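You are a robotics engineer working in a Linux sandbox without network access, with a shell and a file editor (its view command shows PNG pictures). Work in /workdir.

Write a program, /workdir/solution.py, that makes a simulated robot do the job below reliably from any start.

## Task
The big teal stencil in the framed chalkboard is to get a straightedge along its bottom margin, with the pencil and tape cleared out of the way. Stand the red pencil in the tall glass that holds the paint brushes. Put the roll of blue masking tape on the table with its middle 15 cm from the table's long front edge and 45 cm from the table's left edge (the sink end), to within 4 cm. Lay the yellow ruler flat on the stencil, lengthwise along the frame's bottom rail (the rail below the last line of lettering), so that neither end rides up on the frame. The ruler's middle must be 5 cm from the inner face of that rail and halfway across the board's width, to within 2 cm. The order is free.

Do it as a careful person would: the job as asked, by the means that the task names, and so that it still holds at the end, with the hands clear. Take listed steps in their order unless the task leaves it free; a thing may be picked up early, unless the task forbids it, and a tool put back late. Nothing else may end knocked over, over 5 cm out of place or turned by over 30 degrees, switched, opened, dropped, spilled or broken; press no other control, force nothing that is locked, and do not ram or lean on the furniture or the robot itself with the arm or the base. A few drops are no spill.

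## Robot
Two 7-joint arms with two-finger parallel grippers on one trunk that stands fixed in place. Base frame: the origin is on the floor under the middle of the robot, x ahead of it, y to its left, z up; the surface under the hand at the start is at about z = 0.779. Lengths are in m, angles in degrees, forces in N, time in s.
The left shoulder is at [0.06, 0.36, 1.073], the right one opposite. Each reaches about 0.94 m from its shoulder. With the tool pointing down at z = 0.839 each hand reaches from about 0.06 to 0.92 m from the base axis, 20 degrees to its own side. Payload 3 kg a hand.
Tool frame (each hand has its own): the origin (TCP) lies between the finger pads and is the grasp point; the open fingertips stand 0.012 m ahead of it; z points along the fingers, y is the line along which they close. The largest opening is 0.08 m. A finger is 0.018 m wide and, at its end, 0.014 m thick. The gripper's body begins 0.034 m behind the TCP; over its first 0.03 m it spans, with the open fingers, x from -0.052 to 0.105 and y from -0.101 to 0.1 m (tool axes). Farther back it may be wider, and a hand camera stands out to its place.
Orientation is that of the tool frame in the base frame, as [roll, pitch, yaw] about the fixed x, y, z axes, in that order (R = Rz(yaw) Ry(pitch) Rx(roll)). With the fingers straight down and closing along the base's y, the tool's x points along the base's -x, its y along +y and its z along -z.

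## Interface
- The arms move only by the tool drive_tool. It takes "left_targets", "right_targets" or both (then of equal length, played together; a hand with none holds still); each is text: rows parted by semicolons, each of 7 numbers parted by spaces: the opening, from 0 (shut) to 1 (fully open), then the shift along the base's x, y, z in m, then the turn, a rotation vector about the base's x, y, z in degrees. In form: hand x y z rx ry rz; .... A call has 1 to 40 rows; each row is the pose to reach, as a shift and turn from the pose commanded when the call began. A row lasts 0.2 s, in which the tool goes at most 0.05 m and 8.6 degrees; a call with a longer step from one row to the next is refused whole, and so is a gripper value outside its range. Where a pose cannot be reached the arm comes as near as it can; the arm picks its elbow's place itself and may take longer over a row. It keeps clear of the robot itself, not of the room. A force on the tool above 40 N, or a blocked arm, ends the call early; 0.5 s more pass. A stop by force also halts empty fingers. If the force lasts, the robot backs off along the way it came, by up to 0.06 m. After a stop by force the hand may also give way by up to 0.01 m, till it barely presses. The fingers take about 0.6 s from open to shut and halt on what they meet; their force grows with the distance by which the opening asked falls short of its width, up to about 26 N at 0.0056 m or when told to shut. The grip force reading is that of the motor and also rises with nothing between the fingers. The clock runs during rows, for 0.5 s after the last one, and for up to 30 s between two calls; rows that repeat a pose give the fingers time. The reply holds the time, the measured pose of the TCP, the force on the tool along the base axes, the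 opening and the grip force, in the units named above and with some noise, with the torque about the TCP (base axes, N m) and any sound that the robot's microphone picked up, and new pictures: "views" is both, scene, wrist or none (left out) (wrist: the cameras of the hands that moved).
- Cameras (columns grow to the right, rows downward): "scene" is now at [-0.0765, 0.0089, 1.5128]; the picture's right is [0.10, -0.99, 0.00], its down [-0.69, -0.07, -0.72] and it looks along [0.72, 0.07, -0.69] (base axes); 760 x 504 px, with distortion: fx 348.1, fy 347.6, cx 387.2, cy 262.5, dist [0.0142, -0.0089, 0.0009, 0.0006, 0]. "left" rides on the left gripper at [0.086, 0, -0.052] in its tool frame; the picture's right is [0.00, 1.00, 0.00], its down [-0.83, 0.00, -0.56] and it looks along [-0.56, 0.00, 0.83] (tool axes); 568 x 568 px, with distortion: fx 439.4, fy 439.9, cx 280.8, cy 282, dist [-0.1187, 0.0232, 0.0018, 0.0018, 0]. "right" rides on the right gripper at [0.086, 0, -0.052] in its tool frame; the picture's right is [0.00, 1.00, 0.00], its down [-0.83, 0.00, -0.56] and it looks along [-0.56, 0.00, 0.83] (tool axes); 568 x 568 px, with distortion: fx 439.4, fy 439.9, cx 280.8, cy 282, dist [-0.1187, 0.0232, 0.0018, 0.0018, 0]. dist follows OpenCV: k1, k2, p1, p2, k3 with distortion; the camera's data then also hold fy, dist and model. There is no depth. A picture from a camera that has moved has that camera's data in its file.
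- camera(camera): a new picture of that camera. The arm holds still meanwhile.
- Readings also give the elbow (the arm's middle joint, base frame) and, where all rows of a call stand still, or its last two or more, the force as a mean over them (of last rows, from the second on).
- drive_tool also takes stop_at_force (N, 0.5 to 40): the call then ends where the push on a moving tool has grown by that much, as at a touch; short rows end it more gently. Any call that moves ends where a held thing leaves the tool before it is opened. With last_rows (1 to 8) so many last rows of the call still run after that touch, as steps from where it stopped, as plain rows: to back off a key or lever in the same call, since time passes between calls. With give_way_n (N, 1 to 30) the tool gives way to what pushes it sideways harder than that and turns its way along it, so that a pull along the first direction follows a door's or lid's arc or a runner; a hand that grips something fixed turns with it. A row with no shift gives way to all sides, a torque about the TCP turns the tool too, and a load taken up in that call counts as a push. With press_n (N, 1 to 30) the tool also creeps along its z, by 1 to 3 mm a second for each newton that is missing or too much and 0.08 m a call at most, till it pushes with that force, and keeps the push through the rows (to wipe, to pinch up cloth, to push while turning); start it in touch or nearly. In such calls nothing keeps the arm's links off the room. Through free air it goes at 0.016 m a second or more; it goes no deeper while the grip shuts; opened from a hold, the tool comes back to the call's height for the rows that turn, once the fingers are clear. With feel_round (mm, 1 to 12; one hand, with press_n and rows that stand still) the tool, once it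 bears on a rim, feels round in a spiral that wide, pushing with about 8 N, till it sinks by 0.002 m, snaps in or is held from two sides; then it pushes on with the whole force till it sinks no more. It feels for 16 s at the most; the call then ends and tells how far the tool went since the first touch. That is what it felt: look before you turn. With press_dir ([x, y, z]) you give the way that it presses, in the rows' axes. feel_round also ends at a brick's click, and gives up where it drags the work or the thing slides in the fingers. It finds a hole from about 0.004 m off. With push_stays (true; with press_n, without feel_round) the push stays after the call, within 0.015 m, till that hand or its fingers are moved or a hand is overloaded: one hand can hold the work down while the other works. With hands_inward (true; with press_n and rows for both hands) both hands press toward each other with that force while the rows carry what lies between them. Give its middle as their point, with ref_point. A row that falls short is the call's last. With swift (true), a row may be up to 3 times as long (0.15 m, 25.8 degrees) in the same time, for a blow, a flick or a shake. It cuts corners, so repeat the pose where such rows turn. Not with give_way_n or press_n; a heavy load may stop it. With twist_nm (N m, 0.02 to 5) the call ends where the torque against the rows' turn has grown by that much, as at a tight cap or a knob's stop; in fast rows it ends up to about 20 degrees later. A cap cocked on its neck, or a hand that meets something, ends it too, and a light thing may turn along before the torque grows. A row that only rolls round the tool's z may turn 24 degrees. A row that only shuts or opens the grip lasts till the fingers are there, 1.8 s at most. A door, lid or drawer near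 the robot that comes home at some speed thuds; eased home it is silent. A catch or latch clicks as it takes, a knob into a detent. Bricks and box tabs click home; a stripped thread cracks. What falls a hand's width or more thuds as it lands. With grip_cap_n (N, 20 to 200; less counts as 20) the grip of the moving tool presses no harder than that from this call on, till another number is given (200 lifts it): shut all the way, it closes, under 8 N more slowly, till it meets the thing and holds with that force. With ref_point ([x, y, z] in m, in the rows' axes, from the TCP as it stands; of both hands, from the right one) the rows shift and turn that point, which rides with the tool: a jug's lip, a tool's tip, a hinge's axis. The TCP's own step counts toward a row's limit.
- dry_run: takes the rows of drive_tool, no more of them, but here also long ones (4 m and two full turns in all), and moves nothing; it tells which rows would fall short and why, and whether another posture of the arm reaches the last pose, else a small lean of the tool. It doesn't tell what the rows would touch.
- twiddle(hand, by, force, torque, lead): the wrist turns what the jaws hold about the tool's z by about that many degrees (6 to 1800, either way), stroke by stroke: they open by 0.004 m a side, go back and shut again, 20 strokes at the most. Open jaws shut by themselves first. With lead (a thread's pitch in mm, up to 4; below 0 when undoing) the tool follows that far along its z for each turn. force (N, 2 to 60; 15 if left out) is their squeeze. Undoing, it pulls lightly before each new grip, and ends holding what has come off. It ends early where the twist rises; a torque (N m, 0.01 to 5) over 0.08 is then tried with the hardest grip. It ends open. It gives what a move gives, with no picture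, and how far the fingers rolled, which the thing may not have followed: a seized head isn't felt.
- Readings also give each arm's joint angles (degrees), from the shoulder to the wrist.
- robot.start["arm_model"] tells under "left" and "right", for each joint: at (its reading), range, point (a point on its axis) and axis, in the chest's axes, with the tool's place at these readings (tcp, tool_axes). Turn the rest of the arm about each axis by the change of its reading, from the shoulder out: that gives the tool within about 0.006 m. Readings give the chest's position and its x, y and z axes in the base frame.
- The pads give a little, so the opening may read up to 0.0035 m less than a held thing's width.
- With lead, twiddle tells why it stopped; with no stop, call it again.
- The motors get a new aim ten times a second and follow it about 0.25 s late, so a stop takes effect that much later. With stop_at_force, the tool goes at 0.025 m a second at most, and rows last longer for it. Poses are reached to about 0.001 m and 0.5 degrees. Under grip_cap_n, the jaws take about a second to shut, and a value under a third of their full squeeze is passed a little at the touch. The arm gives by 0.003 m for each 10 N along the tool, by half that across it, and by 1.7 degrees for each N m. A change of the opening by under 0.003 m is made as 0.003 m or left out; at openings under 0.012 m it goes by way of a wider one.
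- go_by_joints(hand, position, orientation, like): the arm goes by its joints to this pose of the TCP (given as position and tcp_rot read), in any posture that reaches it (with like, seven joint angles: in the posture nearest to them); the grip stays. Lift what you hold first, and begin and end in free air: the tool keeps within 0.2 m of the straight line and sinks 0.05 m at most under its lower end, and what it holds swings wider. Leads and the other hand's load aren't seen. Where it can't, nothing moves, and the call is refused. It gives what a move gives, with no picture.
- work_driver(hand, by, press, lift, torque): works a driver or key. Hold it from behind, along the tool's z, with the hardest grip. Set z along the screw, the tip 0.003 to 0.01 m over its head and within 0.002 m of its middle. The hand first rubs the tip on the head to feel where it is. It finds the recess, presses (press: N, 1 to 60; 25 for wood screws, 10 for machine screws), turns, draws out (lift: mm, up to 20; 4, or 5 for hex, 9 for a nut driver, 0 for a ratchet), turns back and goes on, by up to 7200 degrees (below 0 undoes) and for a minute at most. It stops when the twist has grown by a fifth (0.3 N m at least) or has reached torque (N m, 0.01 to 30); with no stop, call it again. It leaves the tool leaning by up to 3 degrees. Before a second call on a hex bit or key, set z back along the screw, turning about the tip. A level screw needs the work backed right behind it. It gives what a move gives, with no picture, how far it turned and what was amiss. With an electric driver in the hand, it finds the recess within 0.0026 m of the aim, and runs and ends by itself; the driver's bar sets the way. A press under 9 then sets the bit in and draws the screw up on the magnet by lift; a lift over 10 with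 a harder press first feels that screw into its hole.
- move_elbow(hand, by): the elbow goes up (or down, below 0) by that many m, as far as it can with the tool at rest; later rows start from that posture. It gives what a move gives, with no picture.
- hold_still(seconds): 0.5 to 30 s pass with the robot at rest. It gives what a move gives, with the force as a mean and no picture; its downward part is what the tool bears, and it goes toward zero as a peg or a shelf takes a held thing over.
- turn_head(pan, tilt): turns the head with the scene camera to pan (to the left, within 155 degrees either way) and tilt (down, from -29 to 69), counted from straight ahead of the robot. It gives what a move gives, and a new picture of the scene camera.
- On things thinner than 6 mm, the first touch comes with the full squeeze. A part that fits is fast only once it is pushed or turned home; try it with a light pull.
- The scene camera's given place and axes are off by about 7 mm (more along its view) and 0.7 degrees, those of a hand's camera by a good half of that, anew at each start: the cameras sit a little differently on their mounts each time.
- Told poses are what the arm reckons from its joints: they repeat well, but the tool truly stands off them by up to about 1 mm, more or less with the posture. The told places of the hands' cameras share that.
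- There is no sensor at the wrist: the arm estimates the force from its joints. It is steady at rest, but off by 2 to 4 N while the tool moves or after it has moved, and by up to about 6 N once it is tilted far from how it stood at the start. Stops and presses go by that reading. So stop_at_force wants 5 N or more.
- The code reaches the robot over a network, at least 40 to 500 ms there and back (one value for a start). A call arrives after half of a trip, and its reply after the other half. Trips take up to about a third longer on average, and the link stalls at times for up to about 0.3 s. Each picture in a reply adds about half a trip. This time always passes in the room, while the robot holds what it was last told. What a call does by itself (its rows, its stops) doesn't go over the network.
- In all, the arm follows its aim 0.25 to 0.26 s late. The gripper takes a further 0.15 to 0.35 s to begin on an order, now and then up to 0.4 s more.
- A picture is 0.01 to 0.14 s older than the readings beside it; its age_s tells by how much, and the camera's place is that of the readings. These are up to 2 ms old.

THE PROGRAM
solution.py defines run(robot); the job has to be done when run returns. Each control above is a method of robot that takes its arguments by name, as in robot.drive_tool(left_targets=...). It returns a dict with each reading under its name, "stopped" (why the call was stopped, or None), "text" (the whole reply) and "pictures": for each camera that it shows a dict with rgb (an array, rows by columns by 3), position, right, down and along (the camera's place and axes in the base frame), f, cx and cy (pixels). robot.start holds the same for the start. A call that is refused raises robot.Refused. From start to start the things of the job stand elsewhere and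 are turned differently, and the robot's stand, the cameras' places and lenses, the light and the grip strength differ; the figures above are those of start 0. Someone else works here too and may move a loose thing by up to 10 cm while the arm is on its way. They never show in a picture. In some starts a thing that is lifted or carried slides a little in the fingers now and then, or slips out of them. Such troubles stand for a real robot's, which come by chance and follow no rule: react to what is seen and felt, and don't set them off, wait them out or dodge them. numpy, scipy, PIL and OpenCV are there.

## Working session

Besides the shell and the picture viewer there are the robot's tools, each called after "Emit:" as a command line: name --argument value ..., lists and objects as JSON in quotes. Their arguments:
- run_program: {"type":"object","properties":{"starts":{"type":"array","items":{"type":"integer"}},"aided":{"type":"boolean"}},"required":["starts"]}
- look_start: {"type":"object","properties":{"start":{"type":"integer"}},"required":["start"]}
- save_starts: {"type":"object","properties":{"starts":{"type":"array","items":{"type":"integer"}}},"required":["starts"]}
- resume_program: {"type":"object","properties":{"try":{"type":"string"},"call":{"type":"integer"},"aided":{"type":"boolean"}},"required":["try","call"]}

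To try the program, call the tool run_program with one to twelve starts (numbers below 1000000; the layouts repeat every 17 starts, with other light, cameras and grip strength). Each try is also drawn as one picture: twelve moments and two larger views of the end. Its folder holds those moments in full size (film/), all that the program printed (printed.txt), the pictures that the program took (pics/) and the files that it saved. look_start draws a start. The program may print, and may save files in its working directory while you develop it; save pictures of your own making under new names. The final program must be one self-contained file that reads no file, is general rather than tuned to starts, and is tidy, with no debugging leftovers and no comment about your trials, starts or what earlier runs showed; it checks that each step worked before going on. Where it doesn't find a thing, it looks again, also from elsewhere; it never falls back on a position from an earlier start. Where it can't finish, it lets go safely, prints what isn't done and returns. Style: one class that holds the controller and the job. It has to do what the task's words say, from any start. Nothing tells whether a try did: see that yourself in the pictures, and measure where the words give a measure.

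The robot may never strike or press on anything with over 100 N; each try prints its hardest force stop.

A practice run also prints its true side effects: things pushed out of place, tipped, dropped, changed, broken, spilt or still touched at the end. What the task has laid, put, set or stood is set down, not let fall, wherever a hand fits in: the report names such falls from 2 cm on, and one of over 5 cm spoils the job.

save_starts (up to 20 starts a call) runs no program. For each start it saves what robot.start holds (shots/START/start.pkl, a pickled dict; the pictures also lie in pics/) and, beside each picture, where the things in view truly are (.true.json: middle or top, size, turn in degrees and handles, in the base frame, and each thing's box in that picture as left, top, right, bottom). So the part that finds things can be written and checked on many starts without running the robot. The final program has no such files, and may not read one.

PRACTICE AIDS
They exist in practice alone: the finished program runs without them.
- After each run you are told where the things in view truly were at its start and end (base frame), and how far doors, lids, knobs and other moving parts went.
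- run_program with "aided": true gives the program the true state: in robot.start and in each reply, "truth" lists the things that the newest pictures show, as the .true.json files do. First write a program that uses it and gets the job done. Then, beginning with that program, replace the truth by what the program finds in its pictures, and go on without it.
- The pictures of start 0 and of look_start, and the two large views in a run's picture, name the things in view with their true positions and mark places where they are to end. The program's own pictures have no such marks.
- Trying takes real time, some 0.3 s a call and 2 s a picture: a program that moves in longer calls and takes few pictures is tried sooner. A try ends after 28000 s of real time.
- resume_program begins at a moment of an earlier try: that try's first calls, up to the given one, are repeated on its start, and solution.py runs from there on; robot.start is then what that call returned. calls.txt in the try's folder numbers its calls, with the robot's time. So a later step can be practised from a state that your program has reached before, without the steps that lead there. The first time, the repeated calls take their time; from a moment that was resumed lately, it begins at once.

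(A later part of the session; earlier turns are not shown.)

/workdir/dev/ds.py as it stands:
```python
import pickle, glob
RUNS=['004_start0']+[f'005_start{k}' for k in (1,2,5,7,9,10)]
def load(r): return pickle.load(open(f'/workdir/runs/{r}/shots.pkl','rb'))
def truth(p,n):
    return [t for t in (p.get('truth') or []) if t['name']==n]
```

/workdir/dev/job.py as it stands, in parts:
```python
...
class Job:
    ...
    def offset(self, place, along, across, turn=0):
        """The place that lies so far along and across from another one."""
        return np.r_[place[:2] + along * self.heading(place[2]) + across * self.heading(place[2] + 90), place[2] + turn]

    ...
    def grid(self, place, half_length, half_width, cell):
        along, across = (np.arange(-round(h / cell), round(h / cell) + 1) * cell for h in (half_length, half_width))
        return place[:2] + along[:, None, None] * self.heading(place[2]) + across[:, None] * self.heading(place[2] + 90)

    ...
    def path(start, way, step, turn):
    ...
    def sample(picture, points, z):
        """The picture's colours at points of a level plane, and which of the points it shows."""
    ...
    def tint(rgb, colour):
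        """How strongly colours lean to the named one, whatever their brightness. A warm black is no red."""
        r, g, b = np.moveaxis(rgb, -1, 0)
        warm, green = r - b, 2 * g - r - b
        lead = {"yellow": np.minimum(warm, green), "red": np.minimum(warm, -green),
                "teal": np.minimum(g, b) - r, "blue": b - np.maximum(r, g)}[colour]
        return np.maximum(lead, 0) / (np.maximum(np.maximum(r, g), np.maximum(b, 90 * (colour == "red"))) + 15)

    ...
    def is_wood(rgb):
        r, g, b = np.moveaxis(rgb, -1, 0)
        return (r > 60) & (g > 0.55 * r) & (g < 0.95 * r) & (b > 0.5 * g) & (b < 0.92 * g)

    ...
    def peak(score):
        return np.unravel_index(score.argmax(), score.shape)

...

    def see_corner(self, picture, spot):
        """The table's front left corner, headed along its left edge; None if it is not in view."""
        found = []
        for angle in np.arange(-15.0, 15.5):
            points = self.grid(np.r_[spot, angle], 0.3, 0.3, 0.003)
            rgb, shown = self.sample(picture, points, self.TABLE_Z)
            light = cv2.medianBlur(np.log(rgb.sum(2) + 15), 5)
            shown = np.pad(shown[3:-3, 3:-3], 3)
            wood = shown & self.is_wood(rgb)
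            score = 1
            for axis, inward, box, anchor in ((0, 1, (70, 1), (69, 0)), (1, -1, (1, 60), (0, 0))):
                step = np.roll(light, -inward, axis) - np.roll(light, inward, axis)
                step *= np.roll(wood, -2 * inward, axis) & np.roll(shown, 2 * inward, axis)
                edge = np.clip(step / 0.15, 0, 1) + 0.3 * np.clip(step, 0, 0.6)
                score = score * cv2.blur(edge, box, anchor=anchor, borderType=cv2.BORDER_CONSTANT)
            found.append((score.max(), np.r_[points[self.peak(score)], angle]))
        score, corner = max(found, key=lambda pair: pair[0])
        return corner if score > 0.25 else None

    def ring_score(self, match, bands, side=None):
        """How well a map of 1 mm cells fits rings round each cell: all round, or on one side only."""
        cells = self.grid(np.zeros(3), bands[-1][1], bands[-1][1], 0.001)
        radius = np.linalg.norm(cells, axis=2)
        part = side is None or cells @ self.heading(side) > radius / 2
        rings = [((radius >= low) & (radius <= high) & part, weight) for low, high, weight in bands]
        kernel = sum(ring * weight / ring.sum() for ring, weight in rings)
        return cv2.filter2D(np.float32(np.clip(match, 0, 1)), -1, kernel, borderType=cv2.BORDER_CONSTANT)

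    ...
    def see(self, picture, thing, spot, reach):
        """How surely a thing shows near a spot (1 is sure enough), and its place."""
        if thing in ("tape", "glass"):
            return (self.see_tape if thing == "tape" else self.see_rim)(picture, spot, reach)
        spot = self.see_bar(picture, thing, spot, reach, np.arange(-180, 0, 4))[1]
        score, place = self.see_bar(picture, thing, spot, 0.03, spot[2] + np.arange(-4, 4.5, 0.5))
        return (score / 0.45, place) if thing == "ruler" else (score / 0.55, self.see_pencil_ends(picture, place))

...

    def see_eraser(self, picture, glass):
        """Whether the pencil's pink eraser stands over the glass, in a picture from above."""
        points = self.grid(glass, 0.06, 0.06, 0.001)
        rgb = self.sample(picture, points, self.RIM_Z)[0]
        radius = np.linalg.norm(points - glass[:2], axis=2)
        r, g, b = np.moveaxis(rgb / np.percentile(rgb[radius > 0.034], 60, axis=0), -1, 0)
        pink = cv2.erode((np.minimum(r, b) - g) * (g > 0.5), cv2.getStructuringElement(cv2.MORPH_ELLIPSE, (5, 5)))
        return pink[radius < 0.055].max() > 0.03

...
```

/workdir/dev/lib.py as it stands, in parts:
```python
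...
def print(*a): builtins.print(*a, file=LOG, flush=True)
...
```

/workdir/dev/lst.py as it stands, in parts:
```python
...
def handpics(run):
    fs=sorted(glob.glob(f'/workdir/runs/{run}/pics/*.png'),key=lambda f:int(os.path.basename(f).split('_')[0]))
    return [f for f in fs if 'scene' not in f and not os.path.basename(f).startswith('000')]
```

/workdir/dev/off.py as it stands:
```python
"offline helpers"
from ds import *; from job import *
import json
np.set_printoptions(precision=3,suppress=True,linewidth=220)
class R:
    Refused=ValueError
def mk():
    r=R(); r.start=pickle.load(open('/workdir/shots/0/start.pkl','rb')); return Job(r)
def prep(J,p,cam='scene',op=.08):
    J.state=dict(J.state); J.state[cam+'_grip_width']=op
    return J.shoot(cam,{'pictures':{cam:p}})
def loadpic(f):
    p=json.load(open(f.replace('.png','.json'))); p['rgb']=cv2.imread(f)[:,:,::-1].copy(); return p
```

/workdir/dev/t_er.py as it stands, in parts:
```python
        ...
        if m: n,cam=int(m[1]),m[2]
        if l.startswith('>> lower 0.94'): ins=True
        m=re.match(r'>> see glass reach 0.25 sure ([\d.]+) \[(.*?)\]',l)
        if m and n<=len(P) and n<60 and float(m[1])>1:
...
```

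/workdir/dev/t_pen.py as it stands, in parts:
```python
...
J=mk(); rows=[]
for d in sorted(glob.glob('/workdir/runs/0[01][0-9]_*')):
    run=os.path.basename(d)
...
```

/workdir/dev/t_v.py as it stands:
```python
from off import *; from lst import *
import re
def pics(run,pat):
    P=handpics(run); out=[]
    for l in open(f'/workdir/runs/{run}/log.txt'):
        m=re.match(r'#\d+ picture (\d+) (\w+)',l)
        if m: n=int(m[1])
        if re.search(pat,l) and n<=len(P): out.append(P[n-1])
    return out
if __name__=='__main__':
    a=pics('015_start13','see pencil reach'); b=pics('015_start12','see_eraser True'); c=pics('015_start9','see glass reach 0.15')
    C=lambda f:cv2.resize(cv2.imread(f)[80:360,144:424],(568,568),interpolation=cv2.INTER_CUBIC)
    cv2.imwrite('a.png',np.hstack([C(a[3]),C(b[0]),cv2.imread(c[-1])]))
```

```bash
cd /workdir/dev; python - <<'EOF'
from t_v import *
P=handpics('017_start73'); Q=handpics('017_start56')
print(P[:10])
cv2.imwrite('a.png',np.hstack([cv2.imread(P[7]),cv2.imread(Q[7])]))
EOF
grep -n -B6 -A1 see_corner ../runs/017_start73/log.txt | cut -c1-160; grep -h see_corner ../runs/01[5-7]*/log.txt | cut -c15-60 | paste - - - 
```

```text
['/workdir/runs/017_start73/pics/009_right.png', '/workdir/runs/017_start73/pics/013_right.png', '/workdir/runs/017_start73/pics/016_right.png', '/workdir/runs/017_start73/pics/023_left.png', '/workdir/runs/017_start73/pics/026_left.png', '/workdir/runs/017_start73/pics/030_left.png', '/workdir/runs/017_start73/pics/033_left.png', '/workdir/runs/017_start73/pics/037_left.png', '/workdir/runs/017_start73/pics/044_left.png', '/workdir/runs/017_start73/pics/047_left.png']
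18->> calibrate left [-8.4653  0.2635 -5.1038  1.4357 -0.7362 -4.5778]
19-#27 35.5 l [ 0.5917 -0.0377  1.1693]  F [0.1, 1.0, 0.0] w 0.08 [25 30 15 61  0 99 39] 
20-#28 picture 7 left
21->> see_frame (array([ 0.5569, -0.0499, -0.3293]), np.float64(0.2375161942466797))
22-#30 40.4 l [0.4054 0.6196 1.1687]  F [1.3, 0.4, -0.1] w 0.08 [-11 -10 -18 113 -15  99 -28] 
23-#31 picture 8 left
24:>> see_corner [ 0.5257  0.7519 -2.    ]
25-#33 42.4 l [0.4    0.5802 1.189 ]  F [0.5, -0.8, 0.5] w 0.08 [-11 -30 -17 129  -9  79 -24] 
[0.311 0.749 0.   ]	[0.311 0.695 0.   ]	[0.26  0.749 0.   ]
[0.257 0.752 0.   ]	[0.26  0.752 0.   ]	[0.212 0.698 0.   ]
[0.26  0.698 0.   ]	[0.212 0.749 0.   ]	[0.257 0.698 0.   ]
[ 0.2593  0.7506 -1.    ]	[0.2098 0.7466 1.    ]	[0.311 0.698 0.   ]
[0.311 0.749 0.   ]	[0.212 0.749 0.   ]	[0.26  0.698 0.   ]
[0.26  0.749 0.   ]	[0.2098 0.7466 1.    ]	[0.311 0.698 0.   ]
[0.26  0.752 0.   ]	[0.257 0.752 0.   ]	[0.257 0.698 0.   ]
[0.212 0.749 0.   ]	[0.2586 0.6994 1.    ]	[0.212 0.749 0.   ]
[ 0.2113  0.7514 -1.    ]	[0.2587 0.6964 1.    ]	[ 0.3124  0.6987 -1.    ]
[0.2587 0.6964 1.    ]	[0.26  0.752 0.   ]	[0.209 0.698 0.   ]
[0.212 0.749 0.   ]	[0.2097 0.7496 1.    ]	[0.257 0.698 0.   ]
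[0.26  0.698 0.   ]	[0.212 0.698 0.   ]	[ 0.5257  0.7519 -2.    ]
```

View /workdir/dev/a.png

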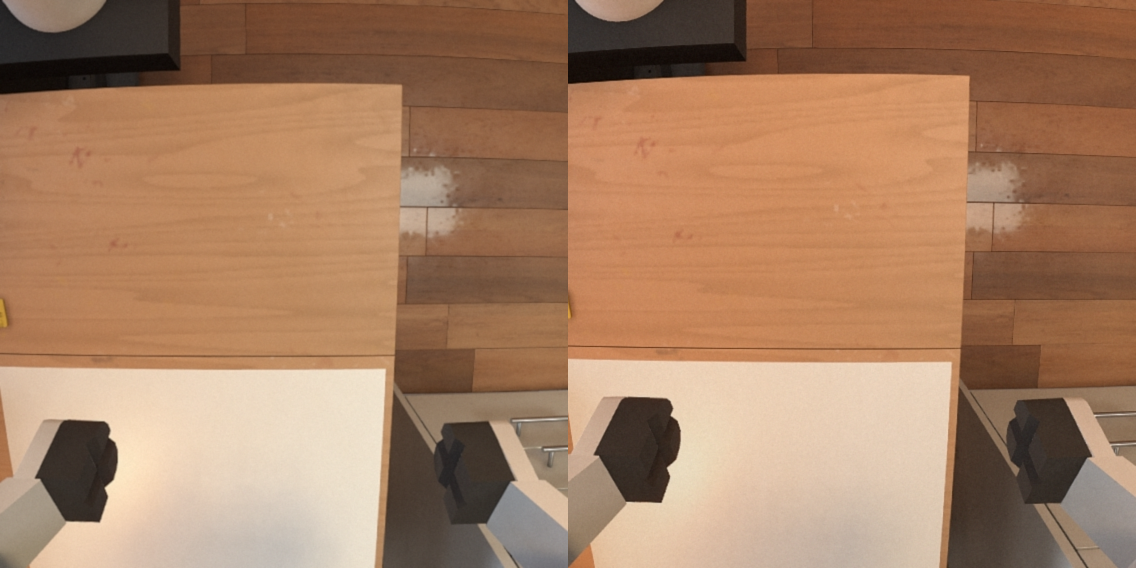

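```bash
cd /workdir/dev; cat > t_cor.py <<'EOF'
from off import *; from lst import *
import re,glob,os
J=mk()
def maps(self,picture,spot,mode):
    out=[]
    for angle in np.arange(-15.0,15.5,1):
        points = self.grid(np.r_[spot, angle], 0.3, 0.3, 0.003)
        rgb, shown = self.sample(picture, points, self.TABLE_Z)
        light = cv2.medianBlur(np.log(rgb.sum(2) + 15), 5)
        warmth = cv2.medianBlur((rgb[...,0]-rgb[...,2])/(rgb[...,0]+15),5)
        shown = np.pad(shown[3:-3, 3:-3], 3)
        wood = shown & self.is_wood(rgb)
        score = 1
        for axis, inward, box, anchor in ((0, 1, (70, 1), (69, 0)), (1, -1, (1, 60), (0, 0))):
            step = np.roll(light, -inward, axis) - np.roll(light, inward, axis)
            if mode:
                warmer = np.roll(warmth, -2*inward, axis) - np.roll(warmth, 2*inward, axis)
                if mode==2: step = np.maximum(step, np.roll(warmth, -inward, axis) - np.roll(warmth, inward, axis))
                step *= warmer > -0.15
            step *= np.roll(wood, -2 * inward, axis) & np.roll(shown, 2 * inward, axis)
            edge = np.clip(step / 0.15, 0, 1) + 0.3 * np.clip(step, 0, 0.6)
            score = score * cv2.blur(edge, box, anchor=anchor, borderType=cv2.BORDER_CONSTANT)
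        out.append((points,score))
    return np.array([o[0] for o in out]),np.array([o[1] for o in out])
R=[]
for d in sorted(glob.glob('/workdir/runs/01[0-9]_*')):
    run=os.path.basename(d)
    if not os.path.exists(d+'/end.pkl') or run[:3] in('011','012','013','014'): continue
    E=pickle.load(open(d+'/end.pkl','rb')); J.mount=E['mount']; c=np.array(E['truth']['screen transfer']['centre'][:2]); c=np.round((c-[0.003,0])/.05)*.05+[-.49,.8]
    P=handpics(run)
    for l in open(d+'/log.txt'):
        m=re.match(r'#\d+ picture (\d+) (\w+)',l)
        if m: n,cam=int(m[1]),m[2]
        if 'see_corner' in l:
            pic=prep(J,loadpic(P[n-1]),cam); r=[]
            for mode in (0,1,2):
                pts,sc=maps(J,pic,np.array([.35,.62]),mode); near=np.linalg.norm(pts-c,axis=-1)
                r+=[sc[near<.012].max(),sc[near>.03].max()]
            R.append((run,np.array(r))); break
A=np.array([r[1] for r in R]); print(len(R)); print('min true',A[:,0::2].min(0),'max false',A[:,1::2].max(0),'min ratio',(A[:,0::2]/A[:,1::2]).min(0))
for k in np.argsort(A[:,0]/A[:,1])[:5]: print(R[k])
for k in np.argsort(A[:,4]/A[:,5])[:5]: print(R[k])
EOF
time python t_cor.py
```

```text
48
min true [0.062 0.062 0.065] max false [1.161 1.161 1.161] min ratio [0.054 0.054 0.056]
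('015_start10', array([0.062, 1.161, 0.062, 1.161, 0.065, 1.161], dtype=float32))
('017_start73', array([0.745, 0.826, 0.745, 0.318, 1.143, 0.32 ], dtype=float32))
('017_start56', array([0.824, 0.811, 0.824, 0.303, 1.117, 0.306], dtype=float32))
('010_start9', array([1.163, 0.8  , 1.163, 0.8  , 1.163, 0.812], dtype=float32))
('015_start13', array([0.588, 0.403, 0.588, 0.282, 0.938, 0.292], dtype=float32))
('015_start10', array([0.062, 1.161, 0.062, 1.161, 0.065, 1.161], dtype=float32))
('016_start17', array([0.644, 0.387, 0.644, 0.387, 1.052, 0.75 ], dtype=float32))
('010_start9', array([1.163, 0.8  , 1.163, 0.8  , 1.163, 0.812], dtype=float32))
('015_start0', array([0.691, 0.408, 0.691, 0.408, 1.074, 0.714], dtype=float32))
('017_start43', array([1.125, 0.698, 1.125, 0.698, 1.125, 0.72 ], dtype=float32))
real	0m34.421s
user	0m33.131s
sys	0m0.518s
```

```bash
cd /workdir/dev; sed -i 's/r+=\[sc\[near<.012\].max(),sc\[near>.03\].max()\]/r+=[sc[near<.012].max(),sc[near>.03].max()]\n                if mode==2 and r[-1]>.55: print(run,c,pts[near>.03][sc[near>.03].argmax()],r[-2:],P[n-1])/' t_cor.py; python t_cor.py | head -12; python - <<'EOF'
from t_v import *
cv2.imwrite('a.png',np.hstack([cv2.imread(handpics(r)[7]) for r in ('010_start9','016_start17')]))
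EOF
```

```text
010_start9 [0.31 0.7 ] [0.275 0.698] [np.float32(1.1633481), np.float32(0.8123436)] /workdir/runs/010_start9/pics/043_left.png
015_start0 [0.31 0.75] [0.278 0.749] [np.float32(1.0744394), np.float32(0.7141521)] /workdir/runs/015_start0/pics/037_left.png
015_start10 [0.36 0.7 ] [0.311 0.695] [np.float32(0.06457891), np.float32(1.1612753)] /workdir/runs/015_start10/pics/037_left.png
015_start9 [0.31 0.7 ] [0.271 0.697] [np.float32(1.163457), np.float32(0.7399015)] /workdir/runs/015_start9/pics/037_left.png
016_start17 [0.31 0.75] [0.277 0.75 ] [np.float32(1.0522697), np.float32(0.75014704)] /workdir/runs/016_start17/pics/037_left.png
016_start27 [0.31 0.7 ] [0.275 0.698] [np.float32(1.1263276), np.float32(0.71087915)] /workdir/runs/016_start27/pics/037_left.png
017_start43 [0.31 0.7 ] [0.271 0.697] [np.float32(1.125475), np.float32(0.7195191)] /workdir/runs/017_start43/pics/037_left.png
48
min true [0.062 0.062 0.065] max false [1.161 1.161 1.161] min ratio [0.054 0.054 0.056]
('015_start10', array([0.062, 1.161, 0.062, 1.161, 0.065, 1.161], dtype=float32))
('017_start73', array([0.745, 0.826, 0.745, 0.318, 1.143, 0.32 ], dtype=float32))
('017_start56', array([0.824, 0.811, 0.824, 0.303, 1.117, 0.306], dtype=float32))
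```

View /workdir/dev/a.png

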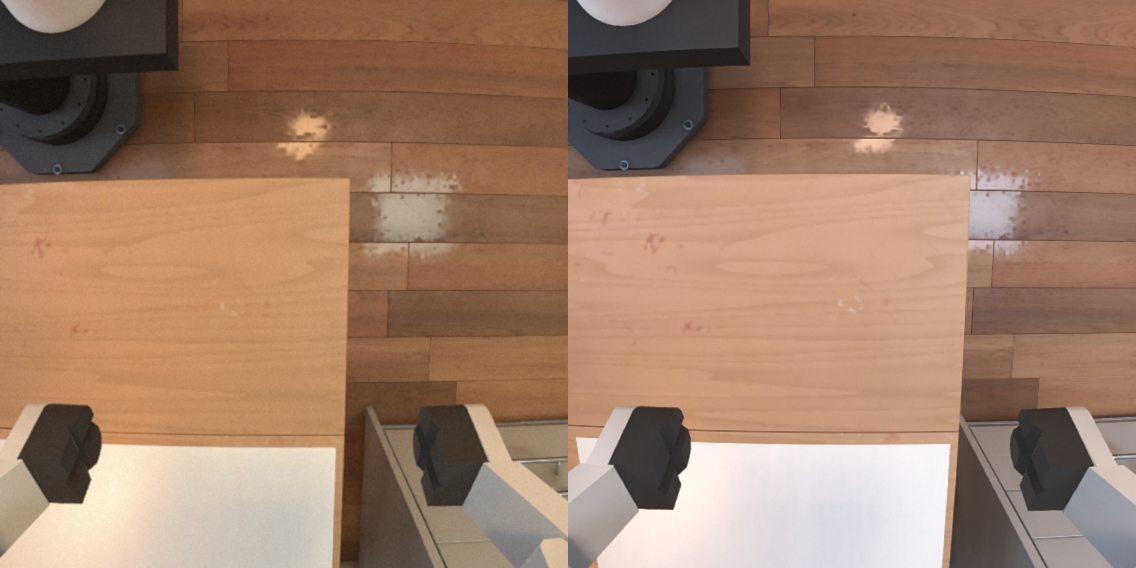

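```bash
cd /workdir/dev; python - <<'EOF'
s=open('job.py').read()
a=s.index('    def see_corner'); b=s.index('    def ring_score')
s=s[:a]+'''    def see_corner(self, picture, spot):
        """The table's front left corner, headed along its left edge; None if it is not in view.

        At both edges the wood is lighter or warmer than the floor, and never much paler, as a sheet on it would be.
        """
        found = []
        weights = np.r_[np.full(15, 3), np.ones(50)] / 95
        for angle in np.arange(-15.0, 15.5):
            points = self.grid(np.r_[spot, angle], 0.3, 0.3, 0.003)
            rgb, shown = self.sample(picture, points, self.TABLE_Z)
            light = cv2.medianBlur(np.log(rgb.sum(2) + 15), 5)
            warmth = cv2.medianBlur((rgb[..., 0] - rgb[..., 2]) / (rgb[..., 0] + 15), 5)
            shown = np.pad(shown[3:-3, 3:-3], 3)
            wood = shown & self.is_wood(rgb)
            score = 1
            for axis, inward in ((0, 1), (1, -1)):
                lighter, warmer = (np.roll(m, -inward, axis) - np.roll(m, inward, axis) for m in (light, warmth))
                step = np.maximum(lighter, warmer) * (warmer > -0.1)
                step *= np.roll(wood, -2 * inward, axis) & np.roll(shown, 2 * inward, axis)
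                edge = np.clip(step / 0.15, 0, 1) + 0.3 * np.clip(step, 0, 0.6)
                score = score * ndimage.correlate1d(edge, weights[::-inward], 1 - axis, mode="constant",
                                                    origin=inward * (len(weights) // 2))
            found.append((score.max(), np.r_[points[self.peak(score)], angle]))
        score, corner = max(found, key=lambda pair: pair[0])
        return corner if score > 0.5 else None

'''+s[b:]
open('job.py','w').write(s)
EOF
cat > t_cor2.py <<'EOF'
from off import *; from lst import *
import re,glob,os,inspect,textwrap
J=mk()
src=textwrap.dedent(inspect.getsource(Job.see_corner)).replace('found.append((score.max(), np.r_[points[self.peak(score)], angle]))','found.append((points,score))').replace('    score, corner = max(found, key=lambda pair: pair[0])\n    return corner if score > 0.5 else None','    return np.array([o[0] for o in found]),np.array([o[1] for o in found])')
exec(src); R=[]
for d in sorted(glob.glob('/workdir/runs/0[01][0-9]_*')):
    run=os.path.basename(d)
    if not os.path.exists(d+'/end.pkl') or run[:3] in('012','013','014') or run=='015_start10' or int(run[:3])<9: continue
    E=pickle.load(open(d+'/end.pkl','rb')); J.mount=E['mount']; c=np.array(E['truth']['screen transfer']['centre'][:2]); c=np.round((c-[0.003,0])/.05)*.05+[-.49,.8]
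    P=handpics(run)
    for l in open(d+'/log.txt'):
        m=re.match(r'#\d+ picture (\d+) (\w+)',l)
        if m: n,cam=int(m[1]),m[2]
        if 'see_corner' in l:
            pic=prep(J,loadpic(P[n-1]),cam); pts,sc=see_corner(J,pic,np.array([.35,.62])); near=np.linalg.norm(pts-c,axis=-1)
            k=np.unravel_index(sc.argmax(),sc.shape)
            R.append((run,np.r_[sc[near<.012].max(),sc[near>.025].max(),(pts[k]-c)*1000,k[0]-15])); break
A=np.array([r[1] for r in R]); print(len(R),'min',A.min(0),'max',A.max(0))
for k in np.argsort(A[:,0]/A[:,1])[:6]: print(R[k])
EOF
python t_cor2.py
```

```text
59 min [ 0.876  0.145 -3.    -5.    -1.   ] max [1.261 0.652 4.    2.    1.   ]
('016_start17', array([ 0.997,  0.633,  1.   , -1.   ,  0.   ]))
('015_start0', array([ 1.034,  0.652,  1.   , -1.   ,  0.   ]))
('009_start0', array([ 1.037,  0.64 ,  3.257, -0.339, -1.   ]))
('011_start0', array([ 1.038,  0.624,  3.257, -0.339, -1.   ]))
('011_start10', array([ 1.114,  0.569,  4.   , -5.   ,  0.   ]))
('016_start27', array([ 1.071,  0.528,  1.   , -2.   ,  0.   ]))
```

```bash
cd /workdir/dev; grep -h "SETBACK survey" ../runs/0[01]*/log.txt | cut -c1-90 | sort | uniq -c; grep -h "see ruler" ../runs/016_start37/log.txt | cut -c1-110; cat > t_m.py <<'EOF'
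from off import *; from lst import *
import re,glob,os,inspect,textwrap
J=mk(); exec(textwrap.dedent(inspect.getsource(Job.see_eraser)).replace(' > 0.03\n','\n'))
Fr=[];Pos=[];Neg=[];St=[]
for d in sorted(glob.glob('/workdir/runs/01[0567]_*')):
    run=os.path.basename(d)
    if not os.path.exists(d+'/end.pkl') or run=='015_start10': continue
    E=pickle.load(open(d+'/end.pkl','rb')); J.mount=E['mount']; c=np.array(E['truth']['screen transfer']['centre'][:2])-[.147,0]
    Fr.append(np.r_[(E['frame'][:2]-c)*1000,E['frame'][2],E['half']*1000])
    P=handpics(run); ins=False
    for l in open(d+'/log.txt'):
        m=re.match(r'#\d+ picture (\d+) (\w+)',l)
        if m: n,cam=int(m[1]),m[2]
        if l.startswith('>> lower 0.94'): ins=True
        m=re.match(r'>> see glass reach 0.25 sure ([\d.]+) \[(.*?)\]',l)
        if m: g=np.array(m[2].split(),float)
        if 'see_eraser' in l and n<=len(P) and n<60:
            (Pos if ins else Neg).append((round(float(see_eraser(J,prep(J,loadpic(P[n-1]),cam),g)),3),run,n,P[n-1]))
Fr=np.array(Fr); print(Fr.min(0),Fr.max(0)); Pos.sort(); Neg.sort(reverse=True)
print(len(Pos),[p[:3] for p in Pos[:8]]); print(len(Neg),[p[:3] for p in Neg[:10]])
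pickle.dump((Pos,Neg),open('er.pkl','wb'))
EOF
python t_m.py
```

```text
      1 SETBACK survey LookupError('the glass was not found') t 166.5
      1 SETBACK survey LookupError('the glass was not found') t 171.1
>> see ruler reach 0.25 sure 1.37 [  0.3491  -0.0582 -85.    ] err [1.1 0.8] ang -85.0
>> see ruler reach 0.25 sure 1.18 [  0.3491  -0.0582 -84.5   ] err [1.1 0.8] ang -85.0
>> see ruler reach 0.25 sure 1.15 [  0.3491  -0.0582 -84.    ] err [1.1 0.8] ang -85.0
>> see ruler reach 0.25 sure 1.23 [  0.3517  -0.058  -83.    ] err [-0.3  1. ] ang -83.0
>> see ruler reach 0.25 sure 1.40 [  0.663   -0.0995 -90.    ] err [2.  1.5] ang -90.0
>> see ruler reach 0.25 sure 1.42 [  0.6613  -0.0995 -90.    ] err [0.3 1.5] ang -90.0
[-10.882  -4.     -0.337 235.5  ] [  1.787   5.263   0.277 239.41 ]
84 [(0.063, '015_start4', 25), (0.064, '015_start4', 32), (0.079, '010_start12', 21), (0.079, '010_start13', 24), (0.079, '016_start21', 21), (0.084, '010_start13', 45), (0.084, '016_start23', 40), (0.085, '010_start3', 32)]
48 [(0.053, '016_start31', 16), (0.048, '010_start14', 16), (0.046, '016_start21', 16), (0.039, '016_start17', 17), (0.034, '015_start12', 20), (0.031, '015_start12', 36), (0.031, '015_start12', 33), (0.026, '015_start12', 30), (0.026, '010_start9', 25), (0.025, '017_start43', 17)]
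```

```bash
cd /workdir/dev; grep see_frame ../runs/01[0567]*/log.txt | sed 's/.*runs.//; s/.log.txt:>> see_frame (array//; s/np.float64//' | cut -c1-62 | awk '{print}' | python -c "
import sys,re
for l in sys.stdin:
    v=[float(x) for x in re.findall(r'-?\d+\.\d*',l)]; ex=(v[0]-.006+.025)%.05-.025; ey=(v[1]+.025)%.05-.025
    if abs(ex)>.002 or abs(ey)>.003: print(l.strip(),round(ex,4),round(ey,4))"
cat > t_rul.py <<'EOF'
from off import *; from lst import *
import re,glob,os
J=mk(); out=[]
for run in ('017_start73','016_start39','015_start13'):
    d='/workdir/runs/'+run; E=pickle.load(open(d+'/end.pkl','rb')); J.mount=E['mount']; J.frame,J.half_width=E['frame'],E['half']
    c=np.array(E['truth']['ruler']['centre'][:2])
    for f in handpics(run)[8:40]:
        cam='left' if 'left' in f else 'right'; pic=prep(J,loadpic(f),cam); spot=(pic['position']+pic['axes'][2]*.33)[:2]
        s,p=J.see(pic,'ruler',spot,.25)
        if np.linalg.norm(p[:2]-c)>.2: out.append((round(float(s),2),run,os.path.basename(f),p.round(2)))
out.sort(key=lambda r:-r[0]); print(len(out),out[:6])
from t_v import pics
a=pics('016_start37','see ruler reach'); cv2.imwrite('a.png',np.hstack([cv2.imread(a[2]),cv2.imread(a[4])]))
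EOF
python t_rul.py
```

```text
010_start8([ 0.5568, -0.054 ,  0.0001]), (0.23700000346175434) 0.0008 -0.004
015_start10([ 0.6534, -0.1029, -0.5029]), (0.2356225924845023) -0.0026 -0.0029
015_start8([ 0.5548, -0.0532, -0.17  ]), (0.23728831504777398) -0.0012 -0.0032
69 [(0.17, '017_start73', '150_right.png', array([ 0.56, -0.38, -1.  ])), (0.15, '015_start13', '059_right.png', array([  0.78,  -0.55, -83.5 ])), (0.14, '015_start13', '125_right.png', array([  0.79,  -0.55, -79.5 ])), (0.13, '015_start13', '098_right.png', array([   0.71,   -0.56, -112.  ])), (0.12, '015_start13', '056_right.png', array([   0.72,   -0.56, -109.  ])), (0.07, '017_start73', '101_right.png', array([  0.68,  -0.29, -76.  ]))]
```

View /workdir/dev/a.png

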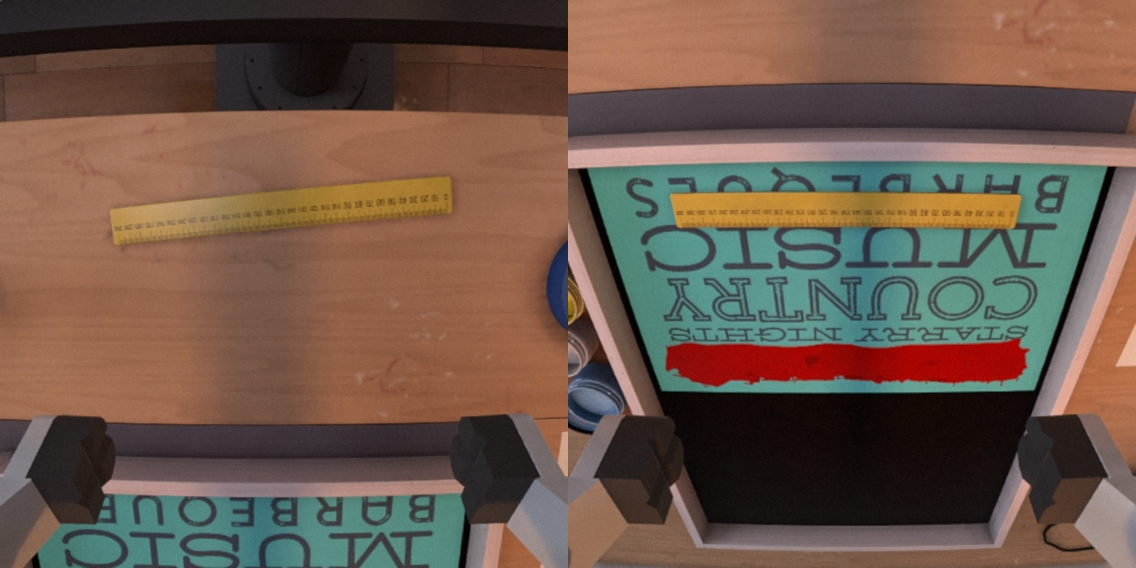

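```bash
cd /workdir/dev; sed -i 's|(score / 0.45, place)|(score / 0.27, place)|; s|\.max() > 0.03$|.max() > 0.04|' job.py; cat > t_teal.py <<'EOF'
from off import *; from lst import *
import re,glob,os
J=mk(); S=[];L=[]; seen=set()
for d in sorted(glob.glob('/workdir/runs/01[01567]_*')):
    run=os.path.basename(d)
    if not os.path.exists(d+'/end.pkl') or run[4:] in seen: continue
    seen.add(run[4:]); E=pickle.load(open(d+'/end.pkl','rb')); J.mount=E['mount']; fr=E['frame']
    sc=sorted(glob.glob(d+'/pics/*scene.png'))[1]
    for f,cam,A in ((sc,'scene',S),(handpics(run)[6],'left',L)):
        pic=prep(J,loadpic(f),cam); rgb,sh=J.sample(pic,J.grid(J.offset(fr,.11,0),.08,.21,.002),J.STENCIL_Z)
        t=J.tint(rgb,'teal'); A.append((round(float(np.percentile(t[sh],70)),2),round(float((t[sh]>.17).mean()),2),run))
print(len(S),sorted(S)[:6],sorted(S)[len(S)//2]); print(sorted(L)[:6],sorted(L)[len(L)//2])
EOF
python t_teal.py; awk 'length>120{print FILENAME":"FNR": "length}' job.py
```

```text
38 [(0.26, 0.72, '016_start39'), (0.27, 0.72, '017_start56'), (0.27, 0.77, '017_start73'), (0.28, 0.64, '010_start13'), (0.29, 0.68, '017_start58'), (0.3, 0.62, '011_start0')] (0.34, 0.74, '016_start37')
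[(0.25, 0.61, '017_start56'), (0.3, 0.72, '016_start37'), (0.3, 0.74, '010_start13'), (0.3, 0.74, '016_start19'), (0.31, 0.75, '010_start9'), (0.32, 0.76, '010_start14')] (0.36, 0.8, '016_start35')
job.py:517: 121
job.py:631: 121
job.py:646: 127
job.py:652: 127
job.py:749: 123
job.py:750: 126
job.py:768: 124
job.py:804: 121
job.py:852: 126
job.py:866: 121
job.py:897: 135
```

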